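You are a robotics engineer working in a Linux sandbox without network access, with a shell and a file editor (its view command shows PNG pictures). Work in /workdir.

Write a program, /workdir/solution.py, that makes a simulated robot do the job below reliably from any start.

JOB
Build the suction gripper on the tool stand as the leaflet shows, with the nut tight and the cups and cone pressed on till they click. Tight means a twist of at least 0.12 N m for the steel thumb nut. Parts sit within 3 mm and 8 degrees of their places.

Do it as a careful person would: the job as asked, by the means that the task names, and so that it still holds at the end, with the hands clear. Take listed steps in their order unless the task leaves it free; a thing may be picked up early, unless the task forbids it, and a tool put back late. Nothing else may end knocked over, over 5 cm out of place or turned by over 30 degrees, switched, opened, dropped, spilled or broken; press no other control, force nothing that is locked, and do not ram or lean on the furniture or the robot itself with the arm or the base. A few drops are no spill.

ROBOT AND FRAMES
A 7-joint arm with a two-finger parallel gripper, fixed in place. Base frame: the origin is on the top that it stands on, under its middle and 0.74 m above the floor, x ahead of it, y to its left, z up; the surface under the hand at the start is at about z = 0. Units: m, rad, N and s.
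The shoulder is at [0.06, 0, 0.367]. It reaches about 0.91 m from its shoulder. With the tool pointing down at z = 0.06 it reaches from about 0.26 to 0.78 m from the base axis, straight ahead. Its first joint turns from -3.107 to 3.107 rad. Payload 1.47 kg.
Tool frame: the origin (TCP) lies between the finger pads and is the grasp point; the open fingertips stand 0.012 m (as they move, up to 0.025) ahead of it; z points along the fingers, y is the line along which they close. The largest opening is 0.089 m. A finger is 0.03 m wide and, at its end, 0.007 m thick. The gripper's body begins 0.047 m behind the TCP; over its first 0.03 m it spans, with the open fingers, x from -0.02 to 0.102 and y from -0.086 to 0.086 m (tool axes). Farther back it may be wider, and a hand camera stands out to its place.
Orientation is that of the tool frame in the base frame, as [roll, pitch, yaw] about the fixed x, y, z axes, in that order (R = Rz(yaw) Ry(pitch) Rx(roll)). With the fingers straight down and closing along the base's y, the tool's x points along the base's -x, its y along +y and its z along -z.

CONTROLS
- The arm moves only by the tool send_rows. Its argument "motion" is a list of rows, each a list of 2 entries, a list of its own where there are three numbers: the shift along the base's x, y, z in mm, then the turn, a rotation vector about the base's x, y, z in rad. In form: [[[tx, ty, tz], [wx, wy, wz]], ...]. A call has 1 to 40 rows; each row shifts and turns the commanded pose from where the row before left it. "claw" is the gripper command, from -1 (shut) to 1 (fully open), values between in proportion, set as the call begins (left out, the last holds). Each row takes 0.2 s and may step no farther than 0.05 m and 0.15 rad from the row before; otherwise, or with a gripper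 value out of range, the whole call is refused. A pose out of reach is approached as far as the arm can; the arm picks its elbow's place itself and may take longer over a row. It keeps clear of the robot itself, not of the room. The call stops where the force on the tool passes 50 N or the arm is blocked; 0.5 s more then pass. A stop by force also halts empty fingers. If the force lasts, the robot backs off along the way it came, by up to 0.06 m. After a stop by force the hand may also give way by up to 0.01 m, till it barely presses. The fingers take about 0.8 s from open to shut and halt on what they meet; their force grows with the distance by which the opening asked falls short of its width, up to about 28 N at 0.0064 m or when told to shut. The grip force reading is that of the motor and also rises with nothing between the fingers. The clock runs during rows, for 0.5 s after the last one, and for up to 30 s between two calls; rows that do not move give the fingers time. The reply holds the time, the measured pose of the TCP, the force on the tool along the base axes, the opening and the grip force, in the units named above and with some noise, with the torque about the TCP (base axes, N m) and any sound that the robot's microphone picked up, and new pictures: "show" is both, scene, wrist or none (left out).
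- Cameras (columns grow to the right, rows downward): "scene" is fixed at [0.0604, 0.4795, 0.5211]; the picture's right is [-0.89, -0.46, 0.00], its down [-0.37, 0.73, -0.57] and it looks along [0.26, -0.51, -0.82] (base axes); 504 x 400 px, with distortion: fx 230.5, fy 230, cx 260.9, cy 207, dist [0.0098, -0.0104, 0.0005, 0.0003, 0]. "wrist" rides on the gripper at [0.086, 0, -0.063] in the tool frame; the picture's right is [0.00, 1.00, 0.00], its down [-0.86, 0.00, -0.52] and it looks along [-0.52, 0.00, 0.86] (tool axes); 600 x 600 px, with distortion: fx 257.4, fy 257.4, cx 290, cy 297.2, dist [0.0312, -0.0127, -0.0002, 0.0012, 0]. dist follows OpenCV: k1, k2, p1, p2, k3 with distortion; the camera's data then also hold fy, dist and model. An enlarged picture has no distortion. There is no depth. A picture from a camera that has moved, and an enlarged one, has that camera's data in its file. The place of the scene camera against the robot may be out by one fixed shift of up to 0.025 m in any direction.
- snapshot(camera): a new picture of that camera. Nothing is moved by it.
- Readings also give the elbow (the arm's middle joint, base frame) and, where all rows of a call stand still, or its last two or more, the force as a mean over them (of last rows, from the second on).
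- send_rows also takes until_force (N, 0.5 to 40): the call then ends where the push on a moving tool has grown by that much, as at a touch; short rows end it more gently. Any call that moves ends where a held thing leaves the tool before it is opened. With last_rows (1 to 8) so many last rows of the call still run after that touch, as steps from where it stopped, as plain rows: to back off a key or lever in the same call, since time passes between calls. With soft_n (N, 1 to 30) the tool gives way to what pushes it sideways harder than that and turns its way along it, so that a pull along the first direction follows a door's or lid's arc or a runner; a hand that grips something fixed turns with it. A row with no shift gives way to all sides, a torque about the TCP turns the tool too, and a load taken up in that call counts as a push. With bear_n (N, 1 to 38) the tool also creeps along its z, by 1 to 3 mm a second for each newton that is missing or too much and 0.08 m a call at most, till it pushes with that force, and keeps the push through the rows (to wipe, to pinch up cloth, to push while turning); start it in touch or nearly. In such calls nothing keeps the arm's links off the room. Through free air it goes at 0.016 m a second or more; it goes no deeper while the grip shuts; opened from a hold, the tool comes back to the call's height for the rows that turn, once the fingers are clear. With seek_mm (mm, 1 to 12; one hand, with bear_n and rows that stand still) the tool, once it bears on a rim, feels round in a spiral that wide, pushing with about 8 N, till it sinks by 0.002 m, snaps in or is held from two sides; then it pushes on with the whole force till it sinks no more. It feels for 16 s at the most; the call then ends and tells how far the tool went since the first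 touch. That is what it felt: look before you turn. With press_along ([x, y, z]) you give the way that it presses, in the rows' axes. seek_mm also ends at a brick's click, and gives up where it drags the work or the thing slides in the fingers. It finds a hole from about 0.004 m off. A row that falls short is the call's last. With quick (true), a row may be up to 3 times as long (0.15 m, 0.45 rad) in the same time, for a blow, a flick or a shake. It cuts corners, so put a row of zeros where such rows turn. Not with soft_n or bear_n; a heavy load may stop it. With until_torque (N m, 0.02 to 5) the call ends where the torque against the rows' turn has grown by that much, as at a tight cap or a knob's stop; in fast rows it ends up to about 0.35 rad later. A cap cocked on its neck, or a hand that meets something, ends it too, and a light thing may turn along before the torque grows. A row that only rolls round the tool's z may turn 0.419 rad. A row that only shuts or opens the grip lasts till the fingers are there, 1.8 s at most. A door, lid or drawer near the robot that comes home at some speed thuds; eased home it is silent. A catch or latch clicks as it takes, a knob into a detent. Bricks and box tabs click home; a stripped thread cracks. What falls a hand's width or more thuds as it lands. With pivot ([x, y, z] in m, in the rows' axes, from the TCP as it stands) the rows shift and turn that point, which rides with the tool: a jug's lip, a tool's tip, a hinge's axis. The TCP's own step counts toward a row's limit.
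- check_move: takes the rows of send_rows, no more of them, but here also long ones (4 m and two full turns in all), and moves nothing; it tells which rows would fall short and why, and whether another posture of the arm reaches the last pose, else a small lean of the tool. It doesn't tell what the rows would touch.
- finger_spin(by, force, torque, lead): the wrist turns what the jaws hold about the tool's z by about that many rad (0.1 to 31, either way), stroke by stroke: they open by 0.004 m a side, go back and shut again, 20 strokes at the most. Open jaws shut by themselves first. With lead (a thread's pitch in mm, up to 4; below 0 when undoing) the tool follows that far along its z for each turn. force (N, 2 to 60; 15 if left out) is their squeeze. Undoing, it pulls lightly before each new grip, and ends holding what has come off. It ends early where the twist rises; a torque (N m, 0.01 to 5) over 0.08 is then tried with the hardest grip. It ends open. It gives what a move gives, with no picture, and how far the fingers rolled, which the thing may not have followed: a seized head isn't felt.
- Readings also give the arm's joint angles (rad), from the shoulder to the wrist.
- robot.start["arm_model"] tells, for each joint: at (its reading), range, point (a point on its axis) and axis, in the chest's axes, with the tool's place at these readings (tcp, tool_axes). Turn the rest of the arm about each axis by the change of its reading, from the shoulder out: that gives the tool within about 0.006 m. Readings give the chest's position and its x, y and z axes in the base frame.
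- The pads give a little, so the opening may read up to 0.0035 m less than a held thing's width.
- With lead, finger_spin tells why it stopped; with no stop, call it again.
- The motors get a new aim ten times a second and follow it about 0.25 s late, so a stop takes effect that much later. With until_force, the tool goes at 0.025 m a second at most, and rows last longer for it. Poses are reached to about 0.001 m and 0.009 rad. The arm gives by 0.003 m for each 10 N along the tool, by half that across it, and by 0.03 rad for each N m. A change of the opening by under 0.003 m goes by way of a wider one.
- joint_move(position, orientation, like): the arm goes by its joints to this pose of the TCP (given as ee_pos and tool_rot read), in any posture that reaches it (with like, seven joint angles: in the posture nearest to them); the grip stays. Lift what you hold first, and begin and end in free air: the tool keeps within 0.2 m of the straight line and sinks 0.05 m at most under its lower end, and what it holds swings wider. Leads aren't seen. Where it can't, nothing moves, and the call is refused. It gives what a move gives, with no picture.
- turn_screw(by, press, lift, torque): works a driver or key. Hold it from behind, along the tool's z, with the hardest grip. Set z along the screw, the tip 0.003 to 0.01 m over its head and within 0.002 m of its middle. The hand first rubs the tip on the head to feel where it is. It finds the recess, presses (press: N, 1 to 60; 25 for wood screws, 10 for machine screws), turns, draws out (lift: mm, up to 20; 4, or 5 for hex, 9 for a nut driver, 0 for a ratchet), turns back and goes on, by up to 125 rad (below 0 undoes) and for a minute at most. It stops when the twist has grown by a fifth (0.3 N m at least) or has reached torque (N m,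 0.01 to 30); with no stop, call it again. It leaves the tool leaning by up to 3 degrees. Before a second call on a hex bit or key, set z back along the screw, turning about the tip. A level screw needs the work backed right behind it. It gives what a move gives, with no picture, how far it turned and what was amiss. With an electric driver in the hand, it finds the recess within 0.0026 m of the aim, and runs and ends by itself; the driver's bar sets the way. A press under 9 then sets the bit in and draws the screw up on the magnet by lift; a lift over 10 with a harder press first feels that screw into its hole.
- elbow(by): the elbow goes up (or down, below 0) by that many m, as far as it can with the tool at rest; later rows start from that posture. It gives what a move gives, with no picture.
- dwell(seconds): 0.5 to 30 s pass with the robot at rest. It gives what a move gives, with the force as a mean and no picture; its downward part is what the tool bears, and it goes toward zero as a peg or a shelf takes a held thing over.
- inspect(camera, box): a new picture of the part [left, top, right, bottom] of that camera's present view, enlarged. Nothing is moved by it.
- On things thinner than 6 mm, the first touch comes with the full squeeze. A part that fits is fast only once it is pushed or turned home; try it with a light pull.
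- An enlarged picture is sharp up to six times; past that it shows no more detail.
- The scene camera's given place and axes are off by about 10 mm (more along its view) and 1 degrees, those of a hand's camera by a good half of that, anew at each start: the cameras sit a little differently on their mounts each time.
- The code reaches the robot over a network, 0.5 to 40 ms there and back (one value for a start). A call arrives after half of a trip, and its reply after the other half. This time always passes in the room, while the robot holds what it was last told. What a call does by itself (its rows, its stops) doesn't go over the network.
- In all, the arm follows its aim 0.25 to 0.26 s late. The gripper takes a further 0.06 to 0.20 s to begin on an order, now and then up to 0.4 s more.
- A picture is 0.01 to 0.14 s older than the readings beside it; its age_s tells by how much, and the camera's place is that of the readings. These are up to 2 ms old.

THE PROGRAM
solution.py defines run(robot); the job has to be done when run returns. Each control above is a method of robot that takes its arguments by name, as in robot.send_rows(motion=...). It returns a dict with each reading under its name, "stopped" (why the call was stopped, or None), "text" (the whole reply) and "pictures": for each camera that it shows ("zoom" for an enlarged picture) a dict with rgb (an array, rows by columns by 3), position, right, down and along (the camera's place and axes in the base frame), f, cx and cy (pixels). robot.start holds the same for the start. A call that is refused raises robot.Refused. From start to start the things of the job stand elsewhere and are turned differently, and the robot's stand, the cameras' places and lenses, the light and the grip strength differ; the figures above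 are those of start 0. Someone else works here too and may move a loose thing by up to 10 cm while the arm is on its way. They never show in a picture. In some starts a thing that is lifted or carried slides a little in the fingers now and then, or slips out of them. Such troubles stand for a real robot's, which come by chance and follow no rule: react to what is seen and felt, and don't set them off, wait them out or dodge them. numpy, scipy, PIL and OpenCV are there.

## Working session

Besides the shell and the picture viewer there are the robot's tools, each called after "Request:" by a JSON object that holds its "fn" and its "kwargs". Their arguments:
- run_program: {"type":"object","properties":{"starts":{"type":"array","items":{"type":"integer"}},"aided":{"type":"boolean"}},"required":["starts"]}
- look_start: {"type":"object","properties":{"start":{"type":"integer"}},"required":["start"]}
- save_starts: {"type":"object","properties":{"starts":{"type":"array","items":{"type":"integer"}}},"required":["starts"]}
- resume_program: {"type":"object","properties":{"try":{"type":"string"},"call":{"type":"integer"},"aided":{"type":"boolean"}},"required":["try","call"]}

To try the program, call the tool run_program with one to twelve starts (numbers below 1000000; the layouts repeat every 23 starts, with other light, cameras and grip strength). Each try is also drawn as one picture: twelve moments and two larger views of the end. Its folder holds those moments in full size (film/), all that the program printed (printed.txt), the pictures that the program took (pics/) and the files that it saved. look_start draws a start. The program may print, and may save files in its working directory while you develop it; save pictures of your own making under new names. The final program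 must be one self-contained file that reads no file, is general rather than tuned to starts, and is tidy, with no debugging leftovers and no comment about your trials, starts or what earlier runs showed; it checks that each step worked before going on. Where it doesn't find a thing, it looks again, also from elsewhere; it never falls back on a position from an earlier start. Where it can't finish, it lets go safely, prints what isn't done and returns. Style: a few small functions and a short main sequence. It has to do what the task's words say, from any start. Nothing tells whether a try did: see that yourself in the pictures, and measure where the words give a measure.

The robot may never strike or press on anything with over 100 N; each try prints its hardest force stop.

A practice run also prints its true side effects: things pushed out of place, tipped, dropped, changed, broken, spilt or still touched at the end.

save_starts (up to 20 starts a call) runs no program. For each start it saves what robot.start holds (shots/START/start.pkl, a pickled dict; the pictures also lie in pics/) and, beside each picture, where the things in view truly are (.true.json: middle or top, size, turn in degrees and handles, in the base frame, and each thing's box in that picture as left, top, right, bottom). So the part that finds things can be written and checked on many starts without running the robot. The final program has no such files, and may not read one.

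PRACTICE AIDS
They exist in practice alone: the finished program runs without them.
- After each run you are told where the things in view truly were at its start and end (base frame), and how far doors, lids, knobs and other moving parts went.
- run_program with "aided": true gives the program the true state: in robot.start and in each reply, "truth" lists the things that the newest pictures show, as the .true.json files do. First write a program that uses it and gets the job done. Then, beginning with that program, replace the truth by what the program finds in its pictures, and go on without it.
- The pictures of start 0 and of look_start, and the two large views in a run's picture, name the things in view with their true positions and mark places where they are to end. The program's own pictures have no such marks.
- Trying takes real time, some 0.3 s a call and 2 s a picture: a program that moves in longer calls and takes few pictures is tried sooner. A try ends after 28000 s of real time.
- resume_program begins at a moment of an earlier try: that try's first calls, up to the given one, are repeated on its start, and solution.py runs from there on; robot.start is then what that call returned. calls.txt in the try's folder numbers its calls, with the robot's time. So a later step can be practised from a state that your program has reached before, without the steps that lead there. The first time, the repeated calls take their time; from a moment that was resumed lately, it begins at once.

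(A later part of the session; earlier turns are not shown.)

```bash
cd /workdir && cat src/1_shapes.py src/2_vision.py
```

```text
"""Builds the suction gripper on the tool stand, in the order of the leaflet.

Things are found by fitting their outlines to pictures of the hand camera. Each part is first brought
upright and within easy reach, then picked, lined up with its seat in one picture and fitted by feel.
"""
import itertools
from contextlib import suppress
from dataclasses import dataclass, replace
from functools import lru_cache

import cv2
import numpy as np
from numpy.linalg import inv, norm
from scipy.spatial import ConvexHull, cKDTree
from scipy.spatial.transform import Rotation

MM = 0.001
X, Y, Z = np.eye(3)


class Trouble(Exception):
    """A step did not work out."""


# ---------------------------------------------------------------- poses

def pose(place=(0, 0, 0), turn=(0, 0, 0)):
    T = np.eye(4)
    T[:3, :3], T[:3, 3] = cv2.Rodrigues(np.array(turn, float))[0], place
    return T


def turned(axis, angle):
    return pose(turn=axis * angle)


def placed(T, place):
    return pose(place - T[:3, 3]) @ T


def raised(T, height):
    return pose(Z * height) @ T


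def apply(T, points):
    return points @ T[:3, :3].T + T[:3, 3]


def turn_between(A, B):
    return Rotation.from_matrix(B[:3, :3] @ A[:3, :3].T).as_rotvec()


def swing(a, b):
    """The shortest turn that takes the unit vector a to b, as a rotation vector."""
    axis = np.cross(a, b)
    return axis / (norm(axis) + 1e-12) * np.arctan2(norm(axis), a @ b)


def wrap(angle, period=2 * np.pi):
    return (angle + period / 2) % period - period / 2


def grid(centre, radius, step):
    """Points on the table in a disc."""
    line = np.arange(-(radius // step), radius // step + 1) * step
    points = np.stack(np.meshgrid(line, line, [0.0]), -1).reshape(-1, 3)
    return points[norm(points, axis=1) <= radius] + [centre[0], centre[1], 0]


# ---------------------------------------------------------------- shapes (given in mm)

def lathe(*profile, x=0, y=0):
    """Circles (radius, height) about an upright axis."""
    a = np.linspace(0, 2 * np.pi, 32, endpoint=False)
    return np.vstack([np.c_[x + r * np.cos(a), y + r * np.sin(a), z + 0 * a] for r, z in profile]) * MM


def block(*profile, x=0, y=0):
    """Rectangles (half length, half width, height) about an upright axis."""
    signs = (1, 1), (-1, 1), (-1, -1), (1, -1)
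    return np.array([(x + i * a, y + j * b, z) for a, b, z in profile for i, j in signs]) * MM


def rounded(a, b, low, high, radius):
    """A block with rounded edges."""
    ways = np.array([w for w in itertools.product((-1, 0, 1), repeat=3) if any(w)])
    core = block((a - radius, b - radius, low + radius), (a - radius, b - radius, high - radius))
    points = (core[:, None] + ways / norm(ways, axis=1)[:, None] * radius * MM).reshape(-1, 3)
    return points[ConvexHull(points).vertices]


def around(count, colour, points):
    return [(colour, apply(turned(Z, 2 * np.pi * k / count), points)) for k in range(count)]


def rims(*circles):
    return [("rim", lathe(circle)) for circle in circles]


class Shape:
    """Convex solids of given colours and the rims of holes in them.

    folds: the symmetry about z (0: round). rests: the angles about x, in degrees, at which it can lie.
    leans: all the ways that it may be turned when propped on something.
    """

    def __init__(self, *pieces, folds=0, rests=(0,), on_end=False):
        self.pieces, self.folds, self.colour = pieces, folds, pieces[0][0]
        self.rests = [turned(X, np.radians(angle)) for angle in rests] + [turned(Y, np.pi / 2)] * on_end
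        self.leans = [turned(X, np.radians(angle)) @ turned(Z, np.radians(roll)) for angle in range(18, max(rests) + 46, 18)
                      for roll in (range(0, 360 // folds, 18) if folds else [0]) if angle < 180]
        self.corners = np.vstack([points for _, points in pieces])
        self.middle = (self.corners.min(0) + self.corners.max(0)) / 2
        self.radius = norm(self.corners - self.middle, axis=1).max()
        hulls = {k: ConvexHull(points) for k, (colour, points) in enumerate(pieces) if colour != "rim"}
        self.faces = {k: np.unique(hull.equations.round(6), axis=0) for k, hull in hulls.items()}
        self.skin = np.vstack([self.cover(hull, max(2.5 * MM, self.radius / 25)) for hull in hulls.values()])

    @staticmethod
    def cover(hull, spacing):
        """Points all over a solid's surface."""
        points = [hull.points]
        for a, b, c in hull.points[hull.simplices]:
            n = int(max(norm(b - a), norm(c - a), norm(c - b)) / spacing) + 1
            i, j = np.tril_indices(n + 1)
            points.append(a + np.outer(i / n, b - a) + np.outer(j / n, c - b))
        points = np.vstack(points)
        return points[np.unique((points / spacing).round(), axis=0, return_index=True)[1]]

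    def holds(self, points, depth):
        """Which points lie deeper than that inside."""
        return np.any([(points @ F[:, :3].T + F[:, 3]).max(1) < -depth for F in self.faces.values()], axis=0)

    def outline(self, T, count):
        """Visible edges of the shape at T in a camera's frame: points, tangents and the colours inside them."""
        starts, steps, owner = [], [], []
        for k, (colour, points) in enumerate(self.pieces):
            if colour != "rim":
                C = apply(T, points)
                points = points[cv2.convexHull(np.float32(C[:, :2] / C[:, 2:] / MM), returnPoints=False).ravel()]
            starts.append(points)
            steps.append(np.roll(points, -1, 0) - points)
            owner += [k] * len(points)
        starts, steps = np.vstack(starts), np.vstack(steps)
        lengths = norm(steps, axis=1)
        at = (np.arange(count) + 0.5) / count * lengths.sum()
        edge = np.searchsorted(lengths.cumsum(), at)
        tangents, owner = steps[edge] / lengths[edge, None], np.array(owner)[edge]
        points = starts[edge] + steps[edge] - tangents * (lengths.cumsum()[edge] - at)[:, None]
        colours = np.array([colour for colour, _ in self.pieces])[owner]
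        eye, seen = inv(T)[:3, 3], np.ones(count, bool)
        slack = np.where(colours == "rim", 1.1 * MM, -0.1 * MM)[:, None]
        for k, F in self.faces.items():
            near, far = points @ F[:, :3].T + F[:, 3] + slack, F[:, :3] @ eye + F[:, 3]
            cut = near / (near - far + 1e-12)
            enters, leaves = np.where(near > far, cut, 0).max(1).clip(0), np.where(near < far, cut, 1).min(1)
            seen &= (enters >= leaves) | (owner == k)
        return points[seen], tangents[seen], colours[seen]

    def resting(self, T):
        """The pose, turned as T is, in which it lies on the table with its middle over the origin."""
        x, y, _ = apply(T, self.middle)
        return pose([-x, -y, -apply(T, self.corners)[:, 2].min()]) @ T


ARM = np.vstack([lathe((11, 0), (11, 10), x=x) for x in (-79, 79)])
SHAPES = {
    "leaflet": Shape(("light", np.vstack([block((2, 210, 0)), block((2, 210, 263), x=137)])), folds=1),
    "leaflet zone": Shape(("light", np.vstack([block((120, 225, 0), x=105), block((20, 225, 280), x=140)]))),
    "open fingers": Shape(*[("dark", block((14.25, 3.9, -20), (14.25, 3.9, 11.5), y=y)) for y in (-48.8, 48.8)]),
    "wall": Shape(("light", block((5, 1000, 0), (5, 1000, 1000)))),
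    "robot": Shape(("dark", block((145, 173, 63), (145, 173, 102), x=2, y=50)), ("grey", lathe((105, 0), (105, 63))),
                   ("light", lathe((65, 102), (65, 420), x=60)), ("dark", lathe((32, 102), (32, 700), x=-100, y=170))),
    "board": Shape(("light", block((107, 48, 0), (107, 48, 10))),
                   *[("light", lathe((4, 10), (3, 18), x=x, y=y)) for x in (-88, -29, 29, 88) for y in (-27, 27)],
                   folds=2),
    "rest": Shape(("dark", block((86, 25, 0), (86, 25, 6))),
                  *[("dark", block((a, 25, 6), (a, 25, 17), x=x))
                    for a, x in ((8.7, -77.3), (18, -43.5), (18, 0), (18, 43.5), (8.7, 77.3))], folds=2),
    "stand": Shape(("dark", rounded(54.65, 54.65, 0, 10, 1.2)), ("steel", lathe((20, 10), (20, 33), (19, 34))),
                   ("steel", block((8, 8, 34), (8, 8, 43.5), (6.5, 6.5, 45))),
                   *around(4, "steel", lathe((4.4, 10), (4.4, 12.5), (3.9, 13), x=43, y=43)), folds=4),
    "cross": Shape(("light", block((22, 22, 0), (22, 22, 10))), *around(4, "light", ARM)[:2],
                   *around(4, "steel", lathe((8, 10), (8, 22.5), x=51)),
                   *around(4, "steel", lathe((4, 10), (4, 48.5), (2.5, 50), x=79)),
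                   *around(4, "rim", lathe((3.15, 22), x=51)), ("rim", block((9.2, 9.2, 9))), folds=4),
    "adapter": Shape(("dark", lathe((25, 0), (25, 20.9), (23.9, 22))),
                     ("steel", block((9, 9, 22), (9, 9, 42.5), (7.5, 7.5, 44))),
                     ("steel", lathe((4, 44), (4, 69.5), (2.5, 71))), folds=4, rests=(0, 90, 113)),
    "manifold": Shape(("red", lathe((28.1, 0), (28.1, 13))), *rims((28, 13)), ("rim", block((9.25, 9.25, 12))),
                      ("rim", block((9.25, 9.25, 1))), *around(4, "rim", lathe((3.15, 12), x=21)),
                      folds=4, rests=(0, 90, 180)),
    "bridge": Shape(("blue", rounded(21, 6, 10.9, 26.5, 3.3)),
                    *around(2, "steel", lathe((2, 0), (3, 1), (3, 11), x=15)), folds=2, rests=(0, 90, 180), on_end=True),
    "cup": Shape(("green", lathe((8, 24.9), (14, 28.8), (14, 29.2))),
                 ("green", lathe((8, 19.9), (12.5, 21.9), (12.5, 22.9), (8, 24.9))),
                 ("green", lathe((8, 13), (12, 15.9), (12, 16.9), (8, 18.9))),
                 ("brass", lathe((8, 0), (8, 13))), *rims((4.1, 1)), rests=(0, 81, 180)),
    "sleeve": Shape(("brass", lathe((7.2, 0), (8, 0.7), (8, 25.6), (7.2, 26.3))), *rims((4.25, 25.3), (4.25, 1)),
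                    rests=(0, 90)),
    "cone": Shape(("brass", lathe((8, 0), (8, 15.1), (2.1, 26.8))), rests=(0, 90, 117)),
    "nut": Shape(*[("grey", lathe((r, z), (r, z + 0.1))) for r, z in ((11.55, 13.9), (11.55, 3.5), (7.5, 0))],
                 ("steel", lathe((11.8, 3.8), (11.8, 13.7))), ("steel", lathe((7.8, 0.3), (7.8, 3.3))),
                 *rims((5.15, 14), (5.15, 0)), rests=(0, 90, 180)),
}


@dataclass(eq=False)
class Thing:
    kind: str
    T: np.ndarray
    score: float = 0.0
    length: float = 0.0

    @property
    def shape(self):
        return SHAPES[self.kind]

    @property
    def middle(self):
        return apply(self.T, self.shape.middle)

    @property
    def skin(self):
        return apply(self.T, self.shape.skin)

    @property
    def solids(self):
        return [apply(self.T, points) for colour, points in self.shape.pieces if colour != "rim"]

    @property
    def lean(self):
        return np.arccos(np.clip(self.T[2, 2], -1, 1))


# ---------------------------------------------------------------- pictures

def blur(image, sigma):
    return cv2.GaussianBlur(np.float32(image), (0, 0), sigma)


def ramp(value, zero, one):
    return np.clip((value - zero) / (one - zero), 0, 1)


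def sample(image, uv):
    """The image at a two-dimensional array of pixel places."""
    return cv2.remap(image, np.float32(uv), None, cv2.INTER_LINEAR, borderMode=cv2.BORDER_REPLICATE)


def largest_patch(share):
    _, labels, stats, _ = cv2.connectedComponentsWithStats(cv2.morphologyEx(np.uint8(share > 0.7), cv2.MORPH_OPEN, None))
    return np.float32(labels == 1 + stats[1:, cv2.CC_STAT_AREA].argmax())


def white_balance(rgb):
    """Gains that give the table's pale green mat its usual colour."""
    r, g, b = blur(rgb, 2).transpose(2, 0, 1)
    green = 2 * g - r - b
    pale = (g > 90) & (green < 45) & (abs(r - b) < 25)
    mat = pale & (green > np.percentile(green[pale], 97) - 9)
    r, g, b = (np.median(c[mat]) for c in (r, g, b))
    return np.float32([(g - 15) / r, 1, (g - 8) / b])


class View:
    """A picture without distortion, with its camera, its colour classes and the pixels that can be trusted."""

    def __init__(self, picture, gains, tool, mount):
        self.f, self.centre = picture["f"], np.array([picture["cx"], picture["cy"]]) - 0.5
        self.tool, self.mount = tool, mount
        self.rgb = np.float16(blur(picture["rgb"] * gains, 0.8).clip(0, 255))
        self.lab = cv2.cvtColor(np.float32(self.rgb) / 255, cv2.COLOR_RGB2Lab) * np.float32([1, 2, 2])
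        self.hand = []
        self.hide([])

    @property
    @lru_cache(maxsize=2)
    def colours(self):
        rgb = blur(self.rgb, 0.8)
        g = rgb[..., 1]
        r, b, lit = rgb[..., 0] - g, rgb[..., 2] - g, ramp(g, -25, 75)
        c = {"green": ramp(r, -26, -36) * ramp(b, 6, -2), "blue": ramp(b / lit, 12, 22) * ramp(r / lit, 0, -10),
             "brass": ramp(b, -12, -22) * ramp(r, -12, -4), "red": ramp(r, 14, 28) * ramp(b + r / 2, -4, 6)}
        plain = 1 - np.max(list(c.values()), axis=0)
        c["mat"] = plain * ramp(r + b, -9, -15) * ramp(abs(r - b + 7), 20, 14)
        c["grey"] = plain - c["mat"]
        level = np.median(g[c["mat"] >= min(0.9, c["mat"].max())])
        c["dark"], c["light"] = c["grey"] * ramp(g / level, 0.8, 0.65), c["grey"] * ramp(g / level, 0.45, 0.6)
        c["steel"] = plain
        return c

    @property
    def T(self):
        return self.tool @ self.mount

    def pixels(self, points):
        C = apply(inv(self.T), points)
        return C[..., :2] / C[..., 2:].clip(0.01) * self.f + self.centre

    def scale(self, point):
        """Pixels per metre there."""
        return self.f / max(apply(inv(self.T), point)[2], 0.01)

    def hide(self, solids):
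        """Trusts all but the border and what these convex solids cover."""
        clear = np.zeros(self.rgb.shape[:2], np.float32)
        clear[3:-3, 3:-3] = 1
        for points in solids:
            points = points[apply(inv(self.T), points)[:, 2] > 0.01]
            if len(points):
                cv2.fillConvexPoly(clear, cv2.convexHull(np.int32(self.pixels(points))), 0)
        self.clear = clear
        self.evidence.cache_clear()

    def shows(self, points):
        return self.at(self.clear, points) > 0.5

    def at(self, image, points):
        """The image's values at these points; 0 beyond its border."""
        u, v = np.int32((self.pixels(points) + 1).clip(0, np.array(image.shape[::-1]) + 1).round()).T
        return np.pad(image, 1)[v, u]

    @lru_cache(maxsize=6)
    def evidence(self, shrink):
        """At a smaller size: layers for a nearby edge in each of 8 directions, then one for each colour (in %)."""
        def small(image):
            return cv2.resize(image, None, fx=1 / shrink, fy=1 / shrink, interpolation=cv2.INTER_AREA)
        gy, gx = np.gradient(small(self.lab), axis=(0, 1))
        xx, yy, xy = (gx * gx).sum(2), (gy * gy).sum(2), (gx * gy).sum(2)
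        strength, angle = (xx + yy) / (xx + yy + 12), np.arctan2(2 * xy, xx - yy) / 2
        edges = (blur(cv2.dilate(strength * np.cos(angle - k * np.pi / 8) ** 8, np.ones((3, 3))), 0.8) for k in range(8))
        clear = small(self.clear) > 0.9
        return np.array([np.uint8(np.where(clear, 100 * layer + 0.5, 30))
                         for layer in itertools.chain(edges, map(small, self.colours.values()))])

    def outline(self, shape, T, count):
        """A shape's edges here: points, their pixels, outward normals and inner colours."""
        points, tangents, colours = shape.outline(inv(self.T) @ T, count)
        uv = self.pixels(apply(T, points))
        along = self.pixels(apply(T, points + tangents * MM)) - uv
        return apply(T, points), uv, along[:, ::-1] * [1, -1] / (norm(along, axis=1)[:, None] + 1e-9), colours

    def nearest_edges(self, uv, normals, reach):
        """How many pixels along each normal the likeliest edge lies, and how clear it is (0 to 1)."""
        steps = np.arange(-int(2.5 * reach) - 2, int(2.5 * reach) + 3)
        line, side = uv[:, None] + normals[:, None] * steps[:, None], normals[:, None, ::-1] * [1, -1]
        left, middle, right = (sample(self.lab, line + k * side) for k in (-1, 0, 1))
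        profile = (left + middle + right) / 3
        slope = norm(profile[:, 2:] - profile[:, :-2], axis=2)
        a, b, c, steps = slope[:, :-2], slope[:, 1:-1], slope[:, 2:], steps[2:-2]
        clarity = ((b >= a) & (b > c)) * b ** 2 / (b ** 2 + 3 * ((right - left)[:, 2:-2] ** 2).sum(2) + 9)
        best = np.arange(len(uv)), (clarity * b / (b + 8) * np.exp(-0.5 * (steps / reach) ** 2)).argmax(1)
        a, b, c = a[best], b[best], c[best]
        return steps[best[1]] + np.clip(0.5 * (a - c) / (a - 2 * b + c - 1e-9), -0.5, 0.5), clarity[best]


# ---------------------------------------------------------------- finding things

FREE = 20, 20, 5, 20, 20, 20


def misfit(view, thing, reach):
    """For each edge point: the point, the way across the line of sight to the edge seen, how far, a weight."""
    points, uv, normals, _ = view.outline(thing.shape, thing.T, 200 + 25 * len(thing.shape.pieces))
    scale = view.scale(thing.middle)
    reach = max(1.2, reach * scale)
    offset, clarity = view.nearest_edges(uv, normals, reach)
    C = apply(inv(view.T), points)
    ways = np.c_[normals, -(normals * C[:, :2]).sum(1) / C[:, 2]] @ view.T[:3, :3].T
    weight = clarity * view.shows(points) / (1 + (offset / (0.7 * reach)) ** 2)
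    return points, ways, offset * C[:, 2] / view.f, weight


def refine(views, thing, slack, axes=np.eye(3), reach=2 * MM):
    """Moves a thing's outline onto the edges seen.

    slack tells how far it may be off along (mm) and about (degrees) the given axes.
    """
    thing, moved = Thing(thing.kind, thing.T), np.zeros(6)
    slack = np.array(slack) * np.repeat([MM, np.pi / 180], 3)
    for reach in np.geomspace(reach, 0.3 * MM, 7):
        H, g = np.eye(6), -moved
        for view in views:
            points, ways, error, weight = misfit(view, thing, reach)
            J = np.c_[ways @ axes, np.cross(points - thing.middle, ways) @ axes] * slack
            weight = weight / (0.8 * MM) ** 2
            H, g = H + J.T @ (J * weight[:, None]), g + J.T @ (weight * error)
        step = np.linalg.solve(H, g)
        moved += step
        shift, turn = (step * slack).reshape(2, 3) @ axes.T
        thing.T = pose(thing.middle + shift, turn) @ pose(-thing.middle) @ thing.T
    thing.score, thing.length = agreement(views, thing)
    return thing


def calibrate(views, stand, finger_view):
    """Finds how the camera truly sits on the tool, from views of the stand and one of the open fingers."""
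    fingers = Thing("open fingers", finger_view.tool)
    for reach in np.geomspace(8 * MM, 0.3 * MM, 30):
        H, g = np.diag([0.3] * 3 + [0.003] * 3 + [0.3] * 3 + [0.003]), np.zeros(10)
        for view, thing in [(view, stand) for view in views] + [(finger_view, fingers)] * bool(reach < 2.5 * MM):
            points, ways, error, weight = misfit(view, thing, reach)
            own, free = ways @ view.T[:3, :3], (1, 1, 0, 1) if thing is stand else (0, 0, 1, 0)
            J = np.c_[-own, np.cross(own, apply(inv(view.T), points)),
                      np.c_[ways, np.cross(points - thing.middle, ways)[:, 2]] * free]
            H, g = H + J.T @ (J * weight[:, None]), g + J.T @ (weight * error)
        step = np.linalg.solve(H, g)
        stand.T, fingers.T = pose([*step[6:8], 0]) @ stand.T @ turned(Z, step[9]), raised(fingers.T, step[8])
        for view in [*views, finger_view]:
            view.mount = view.mount @ pose(step[:3], step[3:6])
    return finger_view.mount


def agreement(views, thing):
    """How well edges and colours bear the thing out, from 0 to 1, and about how long the edges in view are."""
    edges, colour, seen, length = [], [], [], 0.0
    for view in views:
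        points, uv, normals, colours = view.outline(thing.shape, thing.T, 300)
        scale, shown = view.scale(thing.middle), view.shows(points)
        reach = 0.8 + scale * max(0.3 * MM, thing.shape.radius / 150)
        offset, clarity = view.nearest_edges(uv, normals, reach)
        edges += list((clarity * np.exp(-0.5 * (offset / reach) ** 2))[shown])
        seen.append(shown.mean())
        length += shown.sum() * np.median(norm(np.diff(points, axis=0), axis=1))
        for name in set(colours) - {"rim", "steel"}:
            inside = sample(view.colours[name], (uv - normals * (2 * reach + MM * scale))[None])[0]
            colour += list(inside[shown & (colours == name)])
    return np.mean(edges or [0]) * np.mean(colour or [0.8]) ** 0.5 * ramp(max(seen), 0.1, 0.6), length


def match(views, shape, T, places, tolerance):
    """A rough score of the shape at T, shifted to each of the places."""
    edges, colour = [], []
    for view in views:
        points, _, normals, colours = view.outline(shape, T, 70 + 8 * len(shape.pieces))
        shrink = int(np.clip(round(view.scale(points[0]) * tolerance / 1.6), 1, 10))
        layers, names = view.evidence(shrink), list(view.colours)
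        uv = np.float32((view.pixels(points + places[:, None]) + 0.5) / shrink)
        painted = ~np.isin(colours, ("rim", "steel"))
        directions = np.int32((np.arctan2(normals[:, 1], normals[:, 0]) * 8 / np.pi).round()) % 8
        paints = np.int32([8 + names.index(name) for name in colours[painted]])
        for found, layer, where in ((edges, directions, uv), (colour, paints, (uv - 2.5 * normals)[:, painted])):
            where = np.int32(where).clip(0, np.array(layers.shape[:0:-1]) - 1)
            found.append(layers[layer, where[..., 1], where[..., 0]] / np.float32(100))
    colour = np.hstack(colour)
    return np.hstack(edges).mean(1) * (colour.mean(1) if colour.size else 0.8) ** 0.5


def guesses(views, kind, rests, places, tolerance):
    """The best rough poses of a kind of thing among places that lie close together, for each way it can rest."""
    shape, centre = SHAPES[kind], places.mean(0)
    for rest in rests:
        folds = shape.folds if abs(rest[2, 2]) > 0.99 else 1
        yaws = np.arange(0, 2 * np.pi / folds, 2.5 * tolerance / shape.radius) if folds else [0.0]
        poses = [shape.resting(turned(Z, yaw) @ rest) for yaw in yaws]
        scores = np.array([match(views, shape, pose(centre) @ T, places - centre, tolerance) for T in poses])
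        for _ in range(4):
            i, j = np.unravel_index(scores.argmax(), scores.shape)
            if scores[i, j] > 0.33:
                yield Thing(kind, pose(places[j]) @ poses[i], scores[i, j])
            scores[:, norm((places - places[j])[:, :2], axis=1) < shape.radius] = 0


def find(views, kind, centre, radius, ground, propped=False):
    """Likely things of a kind within a disc; ground() keeps the places worth trying and gives them their height."""
    shape = SHAPES[kind]
    rests, tolerance = (shape.leans, shape.radius / 9) if propped else (shape.rests, max(1.6 * MM, shape.radius / 22))
    places = ground(grid(centre, radius, 1.4 * tolerance))
    for view in views:
        size = int(shape.radius * view.scale(centre)) // 2 * 2 + 1
        share = cv2.blur(np.float32(view.colours[shape.colour] * view.clear), (size, size))
        places = places[view.at(share, places + min(shape.middle[2], 0.015) * Z) > 0.25]
    group = np.unique(((places - centre)[:, :2] / (0.3 * views[0].T[2, 3])).round() @ [1, 1000], return_inverse=True)[1]
    rough = [guess for k in set(group) for guess in guesses(views, kind, rests, places[group == k], tolerance)]
    rough = [a for a in rough
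             if not any(norm(a.middle - b.middle) < shape.radius and a.score < 0.75 * b.score for b in rough)]
    slack = FREE if propped else (20, 20, 3, 2, 2, 20) if len(views) > 1 else (20, 20, 0.5, 0, 0, 20)
    return best_first(refine(views, guess, slack, reach=1.2 * tolerance) for guess in best_first(rough)[:14])


def find_in_fingers(view, expected):
    """Where a held part is, allowing that it may have slid or swivelled between the pads."""
    axes, roll, rough = view.tool[:3, :3], 3 if expected.kind == "cup" else 0.3, []
    shifts = np.array(list(itertools.product((-1.5, 0, 1.5), [0], range(-3, 13)))) * MM @ axes.T
    for pitch in np.linspace(-0.4, 0.4, 11):
        T = pose(expected.middle, axes[:, 1] * pitch) @ pose(-expected.middle) @ expected.T
        scores = match([view], expected.shape, T, shifts, 0.9 * MM)
        rough.append(Thing(expected.kind, pose(shifts[scores.argmax()]) @ T, scores.max()))
    firm = refine([view], expected, (2, 1, 0.3, roll, 0.3, 2), axes)
    slid = max((refine([view], guess, (2, 1, 8, roll, 10, 2), axes, 1.5 * MM) for guess in [firm, *best_first(rough)[:7]]),
               key=lambda thing: thing.score * thing.length ** 0.25)
    seen = firm if firm.score > 0.86 * slid.score and norm(firm.middle - expected.middle) < 1.4 * MM else slid
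    note("    held", expected, "firm", off(firm, expected, axes), "slid", off(slid, expected, axes), "SLID" * (seen is slid), "true", off(None, expected, axes))  #D
    return seen


def settled(views, thing):
    """Sets a part on the ground if it nearly rests on it or is sunk in it. A lying sleeve's top is its nearer end."""
    shape, T = thing.shape, thing.T
    if thing.kind == "sleeve" and thing.lean > 1.2 and T[:3, 2] @ thing.middle > 0:
        T = T @ pose(2 * shape.middle, X * np.pi)
    ups = [(T @ turned(Z, yaw))[:3, :3] @ rest[2, :3] for rest in shape.rests
           for yaw in np.radians(range(0, 360, 180 if shape.folds == 2 else 1))]
    turn, bottom = min((swing(up, Z) for up in ups), key=norm), apply(T, shape.corners)[:, 2].min()
    level = 0.01 * (bottom > 0.005)
    if bottom > -0.0025 and (norm(turn) > 0.07 or abs(bottom - level) > 0.0025):
        return replace(thing, T=T)
    T = pose([*thing.middle[:2], level]) @ shape.resting(pose(turn=turn) @ T)
    return refine(views, Thing(thing.kind, T), (5, 5, 0, 0, 0, 5), reach=MM)


def best_first(things):
    return sorted(things, key=lambda thing: -thing.score)


def overlap(a, b):
    """Whether two finds claim the same room."""
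    distance = norm(a.middle - b.middle)
    if distance > a.shape.radius + b.shape.radius:
        return False
    return distance < 0.013 or any(p.shape.holds(apply(inv(p.T), q.skin), -MM).mean() > 0.2 for p, q in ((a, b), (b, a)))


def merit(thing):
    """Among rival finds, one that explains more edges or stands upright is the likelier."""
    return thing.score * thing.length ** 0.25 * (1.1 if thing.lean < 0.3 else 1)


def distinct(things):
    kept = []
    for thing in sorted(things, key=merit, reverse=True):
        if not any(overlap(thing, other) for other in kept):
            kept.append(thing)
    return kept
```

```bash
cd /workdir && cat src/3_arm.py src/4_table.py
```

```text
# ---------------------------------------------------------------- the arm

SHOULDER = np.array([0.06, 0, 0.367])
FLANGE = -0.247 * Z
OPEN = 0.0886
STILL = [[0, 0, 0], [0, 0, 0]]


def bearing(point):
    return np.arctan2(point[1], point[0] - SHOULDER[0])


def span(points):
    return norm((points - SHOULDER)[..., :2], axis=-1)


def tool_pose(heading, reach, height, sideways=0.0, outwards=0.0, spin=0.0):
    """A pose in the arm's own terms. Without tilt and spin, the tool points down with its camera on the far side."""
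    return (pose([*SHOULDER[:2], height], Z * heading) @ pose(X * reach, [sideways, -outwards, 0])
            @ turned(Z, spin) @ turned(X, np.pi))


def posture(T):
    """The arguments of tool_pose for T."""
    heading = bearing(T[:3, 3])
    local = turned(Z, -heading) @ T
    tilt = swing(-Z, local[:3, 2])
    x = (pose(turn=-tilt) @ local)[:3, 0]
    return np.array([heading, span(T[:3, 3]), T[2, 3], tilt[0], -tilt[1], np.arctan2(x[1], x[0])])


def forearm(T, behind=0.17):
    """Points along the forearm for this pose of the tool; None if out of reach or the elbow is too far behind."""
    flange = apply(T, FLANGE)
    side = turned(Z, bearing(flange))[:3, 1]
    across = np.cross(side, T[:3, 2])
    wrist = flange + 0.076 * across / norm(across)
    distance = norm(wrist - SHOULDER)
    if not 0.14 < distance < 0.635 or span(flange) < 0.2:
        return None
    way, along = (wrist - SHOULDER) / distance, (distance ** 2 + 0.298 ** 2 - 0.351 ** 2) / (2 * distance)
    elbow = way * along + np.cross(way, side) * np.sqrt(0.298 ** 2 - along ** 2)
    return np.linspace(wrist, SHOULDER + elbow, 8) if elbow @ np.cross(Z, side) < behind else None


def sideways_limit(T):
    """How far the tool may tilt to the side there. A wrist that is nearly straight would flip over."""
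    arm = forearm(T)
    if arm is None:
        return np.inf
    bend = swing(arm[0] - arm[-1], T[:3, 2]) @ turned(Z, bearing(arm[0]))[:3, 1] - 0.22
    return 0.08 + 3 * max(bend, 0) ** 2


def fingertip(width):
    """How far the fingertips stand ahead of the TCP."""
    return np.sqrt(0.055 ** 2 - ((width - 0.018) / 2) ** 2) - 0.0298


@lru_cache(maxsize=64)
def hand_boxes(width):
    """The fingers, then the gripper's body and camera, as ranges along the tool's axes."""
    a, tip = width / 2 / MM, fingertip(width) / MM
    finger = [((-x, x), (a, a + y), (tip - far, tip - near))
              for x, y, near, far in ((15.5, 7, 0, 39), (8, 13, 8, 50), (13, 17, 39, 58), (9, 32, 50, 68), (12, 53, 62, 90))]
    body = [((-29, 29), (-54, 54), (-77, -45)), ((-57, 42), (-55, 55), (-150, -77)), ((-50, 50), (-50, 50), (-310, -150)),
            ((70, 114), (-19, 19), (-102, -57)), ((42, 90), (-15, 15), (-130, -82))]
    return np.array(finger + [(x, (-y[1], -y[0]), z) for x, y, z in finger] + body) * MM


def hand_solids(T, width):
    return apply(T, hand_boxes(width)[:, [0, 1, 2], list(itertools.product((0, 1), repeat=3))])


def hand_in_view(T, width):
    return [*hand_solids(T, width)[:10], apply(T, block((0, 150, -3), (30, 150, -60)))]


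def lowest(T, width):
    return hand_solids(T, width)[..., 2].min()


class Clutter:
    """Things to keep clear of."""

    def __init__(self, things):
        self.points = np.vstack([thing.skin for thing in things])
        self.tree = cKDTree(self.points)

    def distance(self, points, most=0.03):
        return self.tree.query(points, distance_upper_bound=most)[0].clip(0, most)

    def gap(self, T, width, held=None):
        """The room left around hand, forearm and held part; below 0 where the pose is impossible."""
        boxes = hand_boxes(width)
        for stride in (23, 1):
            points = apply(inv(T), self.points[::stride])
            points = points[(abs(points - [0.03, 0, -0.14]) < [0.115, 0.125, 0.195]).all(1)][:, None]
            gap = norm(np.maximum(boxes[..., 0] - points, points - boxes[..., 1]).clip(0), axis=2).min(initial=0.03)
            if gap == 0:
                return 0.0
        arm = forearm(T)
        if arm is None or arm[0, 2] < 0.075:
            return -1.0
        return min(gap, self.distance(arm, 0.1).min() - 0.065, self.distance(apply(T, held.skin)).min() if held else 1)


class Arm:
    """The robot's calls, with the pose last asked for (aim), the part in the fingers (held) and where one fell (lost)."""

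    def __init__(self, robot):
        self.robot, self.reply, self.held, self.lost = robot, robot.start, None, None
        self.aim, self.zero, self.clicks, self.held_width = self.T, np.zeros(3), 0, 0.0

    @property
    def T(self):
        return pose(self.reply["ee_pos"], Rotation.from_euler("xyz", self.reply["tool_rot"]).as_rotvec())

    @property
    def width(self):
        return float(np.clip(self.reply["grip_width"], 0, OPEN))

    @property
    def force(self):
        return np.array(self.reply.get("mean force", self.reply["wrist_force"])) - self.zero

    def ask(self, control, **arguments):
        try:
            return getattr(self.robot, control)(**arguments)
        except self.robot.Refused as refusal:
            raise Trouble(f"{control} was refused: {refusal}") from refusal

    def call(self, control, **arguments):
        self.reply = self.ask(control, **arguments)
        self.aim = self.T
        sounds = " ".join(line for line in self.reply["text"].splitlines() if line.startswith("heard"))
        self.clicks += "snap" in sounds or "click" in sounds
        if sounds or self.reply["stopped"]: note("   !", control, self.reply["clock"], self.reply["ee_pos"], self.force, sounds, self.reply["stopped"])  #D
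        if self.held and (self.width < 0.4 * self.held_width or "left the tool" in str(self.reply["stopped"])):
            self.held, self.lost = None, self.T[:3, 3]
            raise Trouble("the part slipped out of the fingers")
        return self.reply["stopped"]

    def rows(self, path, step, turn):
        rows = []
        for A, B in zip([self.aim, *path], path):
            shift, rotation = B[:3, 3] - A[:3, 3], turn_between(A, B)
            n = int(max(norm(shift) / step, norm(rotation) / turn)) + 1
            rows += [[(shift / MM / n).tolist(), (rotation / n).tolist()]] * n
        return rows

    def can_follow(self, path):
        try:
            sparse = path[::-(len(path) // 36 + 1)][::-1]
            text = self.ask("check_move", motion=self.rows(sparse, 1, 3))["text"]
        except Trouble:
            return False
        if "would fall short" in text: note("   unreachable", posture(path[-1]), text[:300].replace("\n", " | "))  #D
        return "would fall short" not in text

    def move(self, *path, step=0.045, rest=1, **options):
        rows = self.rows(path, step, 0.14) + [STILL] * rest
        for first in range(0, len(rows), 40):
            stop = self.call("send_rows", motion=rows[first:first + 40], **options)
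            if stop:
                raise Trouble(f"the arm was stopped: {stop}")
        if norm((self.T - path[-1])[:3, 3]) > 0.015 or norm(turn_between(self.T, path[-1])) > 0.1:
            raise Trouble("the arm fell short of its aim")
        self.aim = path[-1]

    def settle(self, T, within=0.5 * MM):
        """Goes to a nearby pose and corrects what the joints leave over."""
        self.move(T, step=0.01)
        for _ in range(5):
            shift, rotation = (T - self.T)[:3, 3], turn_between(self.T, T)
            if norm(shift * [1, 1, 0.6]) < within and norm(rotation) < 0.009:
                break
            self.aim = placed(pose(turn=-0.6 * rotation) @ T, T[:3, 3] - 0.7 * shift)
            self.move(T)

    def tare(self):
        self.move(self.aim, rest=6)
        self.zero = self.zero + self.force
        note("    tare", self.zero)  #D

    def set_fingers(self, width):
        self.move(self.aim, rest=4, claw=float(np.clip(2 * width / OPEN - 1, -1, 1)))

    def let_go(self):
        self.held = None
        self.set_fingers(self.width + 0.009)

    def route(self, goal, width, clutter, floor):
        """A way round the shoulder to the goal, rising over what is in between, or None. Parts go straight and low."""
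        if clutter.gap(goal, width, self.held) < 0.003:
            return None
        start, end = posture(self.aim), posture(goal)
        roll = self.reply["joint angles"][6]
        start[5] = wrap(start[5] + roll) - roll
        stations = np.linspace(start, end, int(max(abs(end - start) / [0.06, 0.035, 0.035, 0.1, 0.1, 0.12])) + 2)
        if self.held:
            line = np.linspace(self.aim[:3, 3], goal[:3, 3], len(stations))
            stations[:, 0], stations[:, 1] = bearing(line.T), np.maximum(span(line), stations[:, 1].clip(0, 0.28))
            stations[1:-1, 2] = min(start[2], end[2])
        for station in stations[1:-1]:
            station[3] = np.sign(station[3]) * min(abs(station[3]), sideways_limit(tool_pose(*station)))
        for station in stations:
            while not self.is_free(tool_pose(*station), width, clutter, floor):
                station[2] += 0.015
                if station[2] > 0.65:
                    return None
        heights = np.max([np.pad(stations[:, 2], 2, "edge")[k:k + len(stations)] for k in range(5)], axis=0)
        stations[:, 2] = np.minimum(np.maximum.accumulate(heights), np.maximum.accumulate(heights[::-1])[::-1])
        descent = [raised(goal, h) for h in np.arange(0, stations[-1, 2] - end[2] + MM, 0.03)]
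        if min(clutter.gap(T, width, self.held) for T in descent) < 0.003:
            return None
        return [tool_pose(*station) for station in stations] + [goal]

    def is_free(self, T, width, clutter, floor):
        bottom = min(lowest(T, width), apply(T, self.held.skin)[:, 2].min() if self.held else 1)
        return bottom > floor and clutter.gap(T, width, self.held) > 0.02

    @property
    def sway(self):
        """How far the elbow has wandered from over the line to the hand."""
        side = turned(Z, bearing(apply(self.aim, FLANGE)))[:3, 1]
        return abs((self.reply["elbow"] - SHOULDER) @ side)

    @property
    def is_twisted(self):
        return abs(self.reply["joint angles"][2]) > 1.7 or abs(self.reply["joint angles"][4]) > 2 or self.sway > 0.22

    def travel(self, path, **options):
        """Follows a path and keeps the elbow up, checking it more often where it stands behind the shoulder."""
        leg_length = 5 if any(forearm(T, 0.09) is None for T in path) else 24
        for leg in np.array_split(path, len(path) // leg_length + 1):
            self.move(*leg, step=0.022 if self.held else 0.045, **options)
            if self.sway > 0.07 and self.aim[2, 2] < -0.8:
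                self.call("elbow", by=0.2)
                note("   elbow", self.sway, self.reply["joint angles"])  #D

    def unfold(self, heading):
        """Takes the arm high over the table, with its elbow up and room to roll the hand both ways."""
        with suppress(Trouble):
            self.move(raised(self.aim, max(0.0, 0.45 - self.aim[2, 3])))
        stops = np.array([self.reply["joint angles"]] * 2 + [[heading, 0, 0, 1.1, 0, 1.8, 0]])
        stops[1, 0] = np.clip(stops[0, 0] + heading - bearing(self.T[:3, 3]), -3, 3)
        for start, end in zip(stops, stops[1:]):
            for angles in np.linspace(start, end, int(abs(end - start).max() / 0.8 + 1.9))[1:]:
                T = self.pose_at(angles)
                self.call("joint_move", position=T[:3, 3].tolist(), like=angles.tolist(),
                          orientation=Rotation.from_matrix(T[:3, :3]).as_euler("xyz").tolist())
                note("   joint", angles, self.reply["joint angles"])  #D

    def pose_at(self, angles):
        model, T = self.robot.start["arm_model"], pose(SHOULDER * Z)
        for angle, at, point, axis in zip(angles, model["at"], np.array(model["point"]), np.array(model["axis"])):
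            T = T @ pose(point, axis * (angle - at)) @ pose(-point)
        return T @ pose(model["tcp"], Rotation.from_matrix(np.transpose(model["tool_axes"])).as_rotvec())


# ---------------------------------------------------------------- what is where

FIXTURES = {"stand": (0.055, 0.055), "board": (0.107, 0.048), "rest": (0.086, 0.025)}  # half sizes of their tops
COUNTS = {"cross": 1, "adapter": 1, "manifold": 1, "bridge": 4, "cup": 4, "sleeve": 4, "cone": 1, "nut": 1}


class Table:
    """Looks with the hand camera and keeps the places of the mat, the fixtures and the loose parts."""

    def __init__(self, arm):
        self.arm, self.wanted = arm, dict(COUNTS)
        self.fixed, self.parts = {"robot": Thing("robot", np.eye(4))}, []
        picture = arm.reply["pictures"]["wrist"]
        axes = Rotation.from_matrix(np.c_[picture["right"], picture["down"], picture["along"]])
        self.gains, self.mat, self.heading = white_balance(picture["rgb"]), None, bearing(arm.T[:3, 3])
        self.lens = View(picture, self.gains, np.eye(4), inv(arm.T) @ pose(picture["position"], axes.as_rotvec()))

    def clutter(self, *ignored, extra=()):
        return Clutter([t for t in [*self.fixed.values(), *self.parts, *extra] if t not in ignored])

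    def inset(self, places):
        """How far inside the mat's edge the places are."""
        return -(places[..., :2] @ self.mat[:, :2].T + self.mat[:, 2]).max(-1)

    def ground(self, places):
        """The places that are on the mat, raised to the top of a fixture where there is one."""
        places = places[self.inset(places) > -0.02]
        for kind in FIXTURES.keys() & self.fixed.keys():
            places[(abs(apply(inv(self.fixed[kind].T), places)[:, :2]) < FIXTURES[kind]).all(1), 2] = 0.01
        return places

    def go(self, goal, width=None, then=()):
        """Travels to the goal if it, and the poses to follow, can be reached."""
        arm = self.arm
        if arm.is_twisted and not arm.held:
            note("   UNFOLD", arm.sway, arm.reply["joint angles"])  #D
            arm.unfold(self.heading)
        floor = 0.085 if self.wanted["cross"] else 0.045
        path = arm.route(goal, arm.width if width is None else width, self.clutter(), floor)
        if path is None or not arm.can_follow([*path, *then]):
            return False
        arm.travel(path, **({} if width is None else {"claw": min(1.0, 2 * width / OPEN - 1)}))
        return True

    def picture(self, target, radius):
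        """An enlarged view of the surroundings of a point."""
        point = apply(inv(self.arm.T), target)
        size = self.lens.clear.shape[0]
        half = int(np.clip(radius * self.lens.scale(point), size / 12, size / 2))
        u, v = (int(c) for c in self.lens.pixels(point).clip(half, size - half))
        reply = self.arm.ask("inspect", camera="wrist", box=[u - half, v - half, u + half, v + half])
        view = View(reply["pictures"]["zoom"], self.gains, self.arm.T, self.lens.mount)
        view.hand = hand_in_view(self.arm.T, self.arm.width)
        keep(view, reply, self)  #D
        return self.masked(view, "robot", "leaflet", "build")

    def masked(self, view, *kinds, extra=()):
        view.hide(view.hand + [s for kind in kinds if kind in self.fixed for s in self.fixed[kind].solids] + list(extra))
        return view

    def look(self, target, radius, distance, spin=0.0, slant=0.5, lean=0.0):
        """A view of the target from the wished-for side, or from the nearest that the arm can take."""
        changes = itertools.product((0, 0.05, 0.12), (0, 0.35, -0.35, 0.7, -0.7), (0, 0.25, -0.25, 0.5, -0.5, 0.75),
                                    (0, 0.5, -0.5, np.sign(spin) * 2.2 - spin))
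        poses, eye = [], self.lens.T[:3, 3]
        for farther, sideways, outwards, turn in sorted(changes, key=lambda c: np.abs(c) @ [8, 2, 1, 1]):
            T = tool_pose(bearing(target), 0, 0, sideways, lean + outwards, spin + turn)
            ray = np.array([-np.sin(slant), 0, np.cos(slant)]) * (distance + farther)
            T = placed(T, target - T[:3, :3] @ (eye + ray))
            if forearm(T) is not None and abs(sideways) < sideways_limit(T):
                poses.append(T)
        screens = ["robot", "leaflet zone"] + ["build"] * bool(target[2] < 0.05)
        for kinds, T in itertools.product((screens, screens[:2]), poses):
            if self.in_sight(apply(T, eye), target, kinds) and self.go(T, OPEN):
                return self.picture(target, radius)
        raise Trouble("no place to look from")

    def in_sight(self, eye, target, kinds):
        line, screens = np.linspace(eye, target, 40), [self.fixed[kind] for kind in kinds if kind in self.fixed]
        return not any(t.shape.holds(apply(inv(t.T), line), -0.012).any() for t in screens)

    def overview(self):
        """Finds the mat and the leaflet from high above."""
        cells, seen, views = grid(SHOULDER, 1.15, 0.01), 0, []
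        self.arm.unfold(self.heading)
        for turn in (0, 0, -0.4, 0.4):
            self.arm.move(tool_pose(self.heading + turn, 0.36, 0.6, outwards=0.25))
            views.append(self.picture(self.arm.T[:3, 3] * [1, 1, 0], 2))
            seen = np.maximum(seen, views[-1].at(largest_patch(views[-1].colours["mat"] * views[-1].clear), cells))
            corners = cv2.boxPoints(cv2.minAreaRect(np.float32(cells[seen > 0, :2])))
            self.mat, self.heading = ConvexHull(corners).equations, bearing(corners.mean(0))
            found = find(views[-1:], "leaflet", np.r_[corners.mean(0), 0], 0.7, lambda p: p[self.inset(p) > 0.07])
            found = best_first(refine(views, leaflet, (20, 20, 2, 0, 0, 10), reach=0.015) for leaflet in found)
            note("overview", corners.ravel().round(2), found[:3])  #D
            if len(views) > 1 and found and found[0].score > 0.5:
                x, y, offset = max(self.mat, key=lambda edge: edge[:2] @ found[0].T[:2, 0])
                self.fixed.update({"leaflet": found[0], "leaflet zone": Thing("leaflet zone", found[0].T),
                                   "wall": Thing("wall", turned(Z, np.arctan2(y, x)) @ pose(X * (0.02 - offset)))})
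                return
        raise Trouble("the leaflet was not found")

    def sweep(self, spin):
        """Views that cover the mat."""
        cells = self.ground(grid(SHOULDER, 0.95, 0.03))
        cells, views = cells[Clutter([self.fixed["robot"], self.fixed["leaflet zone"]]).distance(cells, 0.1) > 0.065], []
        behind = (apply(inv(self.fixed["leaflet"].T), cells)[:, 0] > 0.1) & (span(cells) > 0.4)
        cells = cells[~behind & (abs(bearing(cells.T)) < 2.5)]
        while len(cells):
            near = cells[norm(cells - cells[bearing(cells.T).argmin()], axis=1) < 0.16]
            target = max(near, key=lambda cell: (norm(cells - cell, axis=1) < 0.16).sum())
            cells = cells[norm(cells - target, axis=1) > 0.16]
            with suppress(Trouble):
                views.append((target, self.look(target, 0.2, 0.46, spin, 0.25, -0.2 * (span(target) < 0.35))))
                cells = cells[views[-1][1].at(cv2.erode(views[-1][1].clear, np.ones((81, 81))), cells) < 0.5]
        return views

    def search(self, views, kinds, propped=False):
        def unclaimed(places):
            for part in self.parts:
                places = places[(norm((places - part.middle)[:, :2], axis=1) > part.shape.radius) | (part.kind not in kinds)]
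            return self.ground(places)
        found = (find([view], kind, target, 0.3, unclaimed if propped else self.ground, propped)
                 for target, view in views for kind in kinds)
        return [thing for thing in itertools.chain(*found) if thing.score > 0.42]

    def calibrate(self, stand):
        """Measures the stand's place and, with it, the camera's mount."""
        self.fixed["stand"] = stand
        views = [self.look(stand.middle, 0.09, distance, spin, slant) for distance, spin, slant in
                 ((0.4, -1.7, 0.1), (0.22, -1.7, 0.5), (0.2, 0, 0.5), (0.22, 1.7, 0.5), (0.4, 1.7, 0.1))]
        finger_view = self.picture(self.arm.T[:3, 3], 0.075)
        finger_view.hide([])
        mount = calibrate(views, stand, finger_view)
        note("calibrated", stand, (mount - self.lens.mount)[:3, 3] / MM, turn_between(self.lens.mount, mount) / MM, [agreement([v], stand)[0].round(2) for v in views])  #D
        if min(agreement([view], stand)[0] for view in views) < 0.4:
            del self.fixed["stand"]
            raise Trouble("the tool stand was not found")
        self.lens.mount = mount

    def survey(self, spin=0.0):
        """Finds everything on the mat anew."""
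        views = self.sweep(spin)
        if "stand" not in self.fixed:
            stands = best_first(self.search(views, ["stand"]))
            if not stands:
                raise Trouble("the tool stand was not found")
            self.calibrate(Thing("stand", raised(stands[0].T, -stands[0].T[2, 3])))
        for _, view in views:
            view.mount = self.lens.mount
            self.masked(view, "robot", "leaflet", "build", extra=self.fixed["stand"].solids[1:3])
        for kind in ("board", "rest"):
            self.fixed.pop(kind, None)
            self.fixed.update({kind: thing for thing in distinct(self.search(views, [kind]))[:1]})
        self.parts = distinct(self.search(views, self.kinds()))
        note("survey", len(views), list(self.fixed.values())[3:], "\n   ", {k: " ".join("%.2f%s" % (p.score, "/%d" % np.degrees(p.lean) * int(p.lean > .1)) for p in best_first(self.loose(k))) for k in COUNTS})  #D
        for part in best_first(self.parts)[::-1]:
            rivals, count = best_first(self.loose(part.kind)), self.wanted[part.kind]
            if part in rivals and len(rivals) > count:
                self.parts.remove(part)
                if part.score > 0.75 * rivals[count - 1].score:
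                    self.study(part.middle)
        self.add(self.search(views, self.missing(), propped=True), 0.55)

    def look_around(self, place):
        """Adds the parts that have newly turned up round a place, looking from more sides while one is missing."""
        views = []
        for spin in (0, 1.5, -1.5):
            if not views or self.missing():
                views.append((place, self.look(place * [1, 1, 0], 0.2, 0.4, spin, 0.25 + abs(spin) / 4)))
                self.add(self.search(views[-1:], self.kinds()), 0.6)
        self.add(self.search(views, self.missing(), propped=True) + self.search(views, self.missing()), 0.45)

    def add(self, found, least):
        """Takes in new finds: clear ones always, fainter ones down to that score if such a part is missing."""
        for part in distinct(found):
            rivals = [other.kind for other in self.parts if overlap(part, other)]
            is_missed = part.kind in self.missing() and part.kind not in rivals
            if part.score > (least if is_missed else 1 if rivals else 0.7):
                self.parts.append(part)
                note("  turned up", part)  #D

    def missing(self):
        return [kind for kind, count in self.wanted.items() if len(self.loose(kind)) < count]

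    def kinds(self):
        return [kind for kind, count in self.wanted.items() if count]

    def loose(self, kind):
        return [part for part in self.parts if part.kind == kind]

    def study(self, target, radius=0.045):
        """Looks closely from two sides and renews what is known of the parts within that distance."""
        def near(part):
            return norm((part.middle - target)[:2]) < radius
        size = radius + max([0.025] + [0.7 * part.shape.radius for part in self.parts if near(part)])
        found, others = [], [part for part in self.parts if not near(part)]
        with suppress(Trouble):
            views = [self.look(target, size, max(0.22, 2.5 * size), spin) for spin in self.sides()]
            found = [thing for kind in self.kinds() for thing in find(views, kind, target, radius + 0.012, self.ground)]
            found += [refine(views, refine(views, part, FREE, reach=5 * MM), FREE) for part in self.parts if near(part)]
            unsure = {part.kind for part in self.parts if near(part)} - {t.kind for t in found if t.score > 0.62}
            found += [thing for kind in unsure for thing in find(views, kind, target, radius, self.ground, propped=True)]
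            found = [settled(views, thing) for thing in found if thing.score > 0.45]
            note("  study", target, best_first(found)[:7])  #D
        found = distinct(thing for thing in found if thing.score > 0.45)
        found = [a for a in found if not any(overlap(a, b) and b.shape.radius > 1.5 * a.shape.radius for b in others)]
        self.parts = found + [a for a in others if not any(overlap(a, b) for b in found)]
        note("     ->", found)  #D
        return found

    def sides(self):
        return (0.9, -0.9) if posture(self.arm.aim)[5] > 0 else (-0.9, 0.9)

    def refresh(self, part):
        """The part as a close look shows it now, or None if it has gone from its place."""
        found = [other for other in self.study(part.middle) if other.kind == part.kind]
        if not found:
            self.look_around(part.middle)
        return min(found, key=lambda other: norm(other.middle - part.middle), default=None)

    def locate(self, kind, near):
        """A loose part of that kind, freshly seen."""
        for spin in (None, None, None, 0.8, None, -0.8, None):
            if spin is not None and not self.loose(kind):
                self.survey(spin)
            part = min(self.loose(kind), key=lambda part: part.lean + norm(part.middle - near), default=None)
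            part = part and self.refresh(part)
            if part:
                return part
        raise Trouble(f"no {kind} was found")
```

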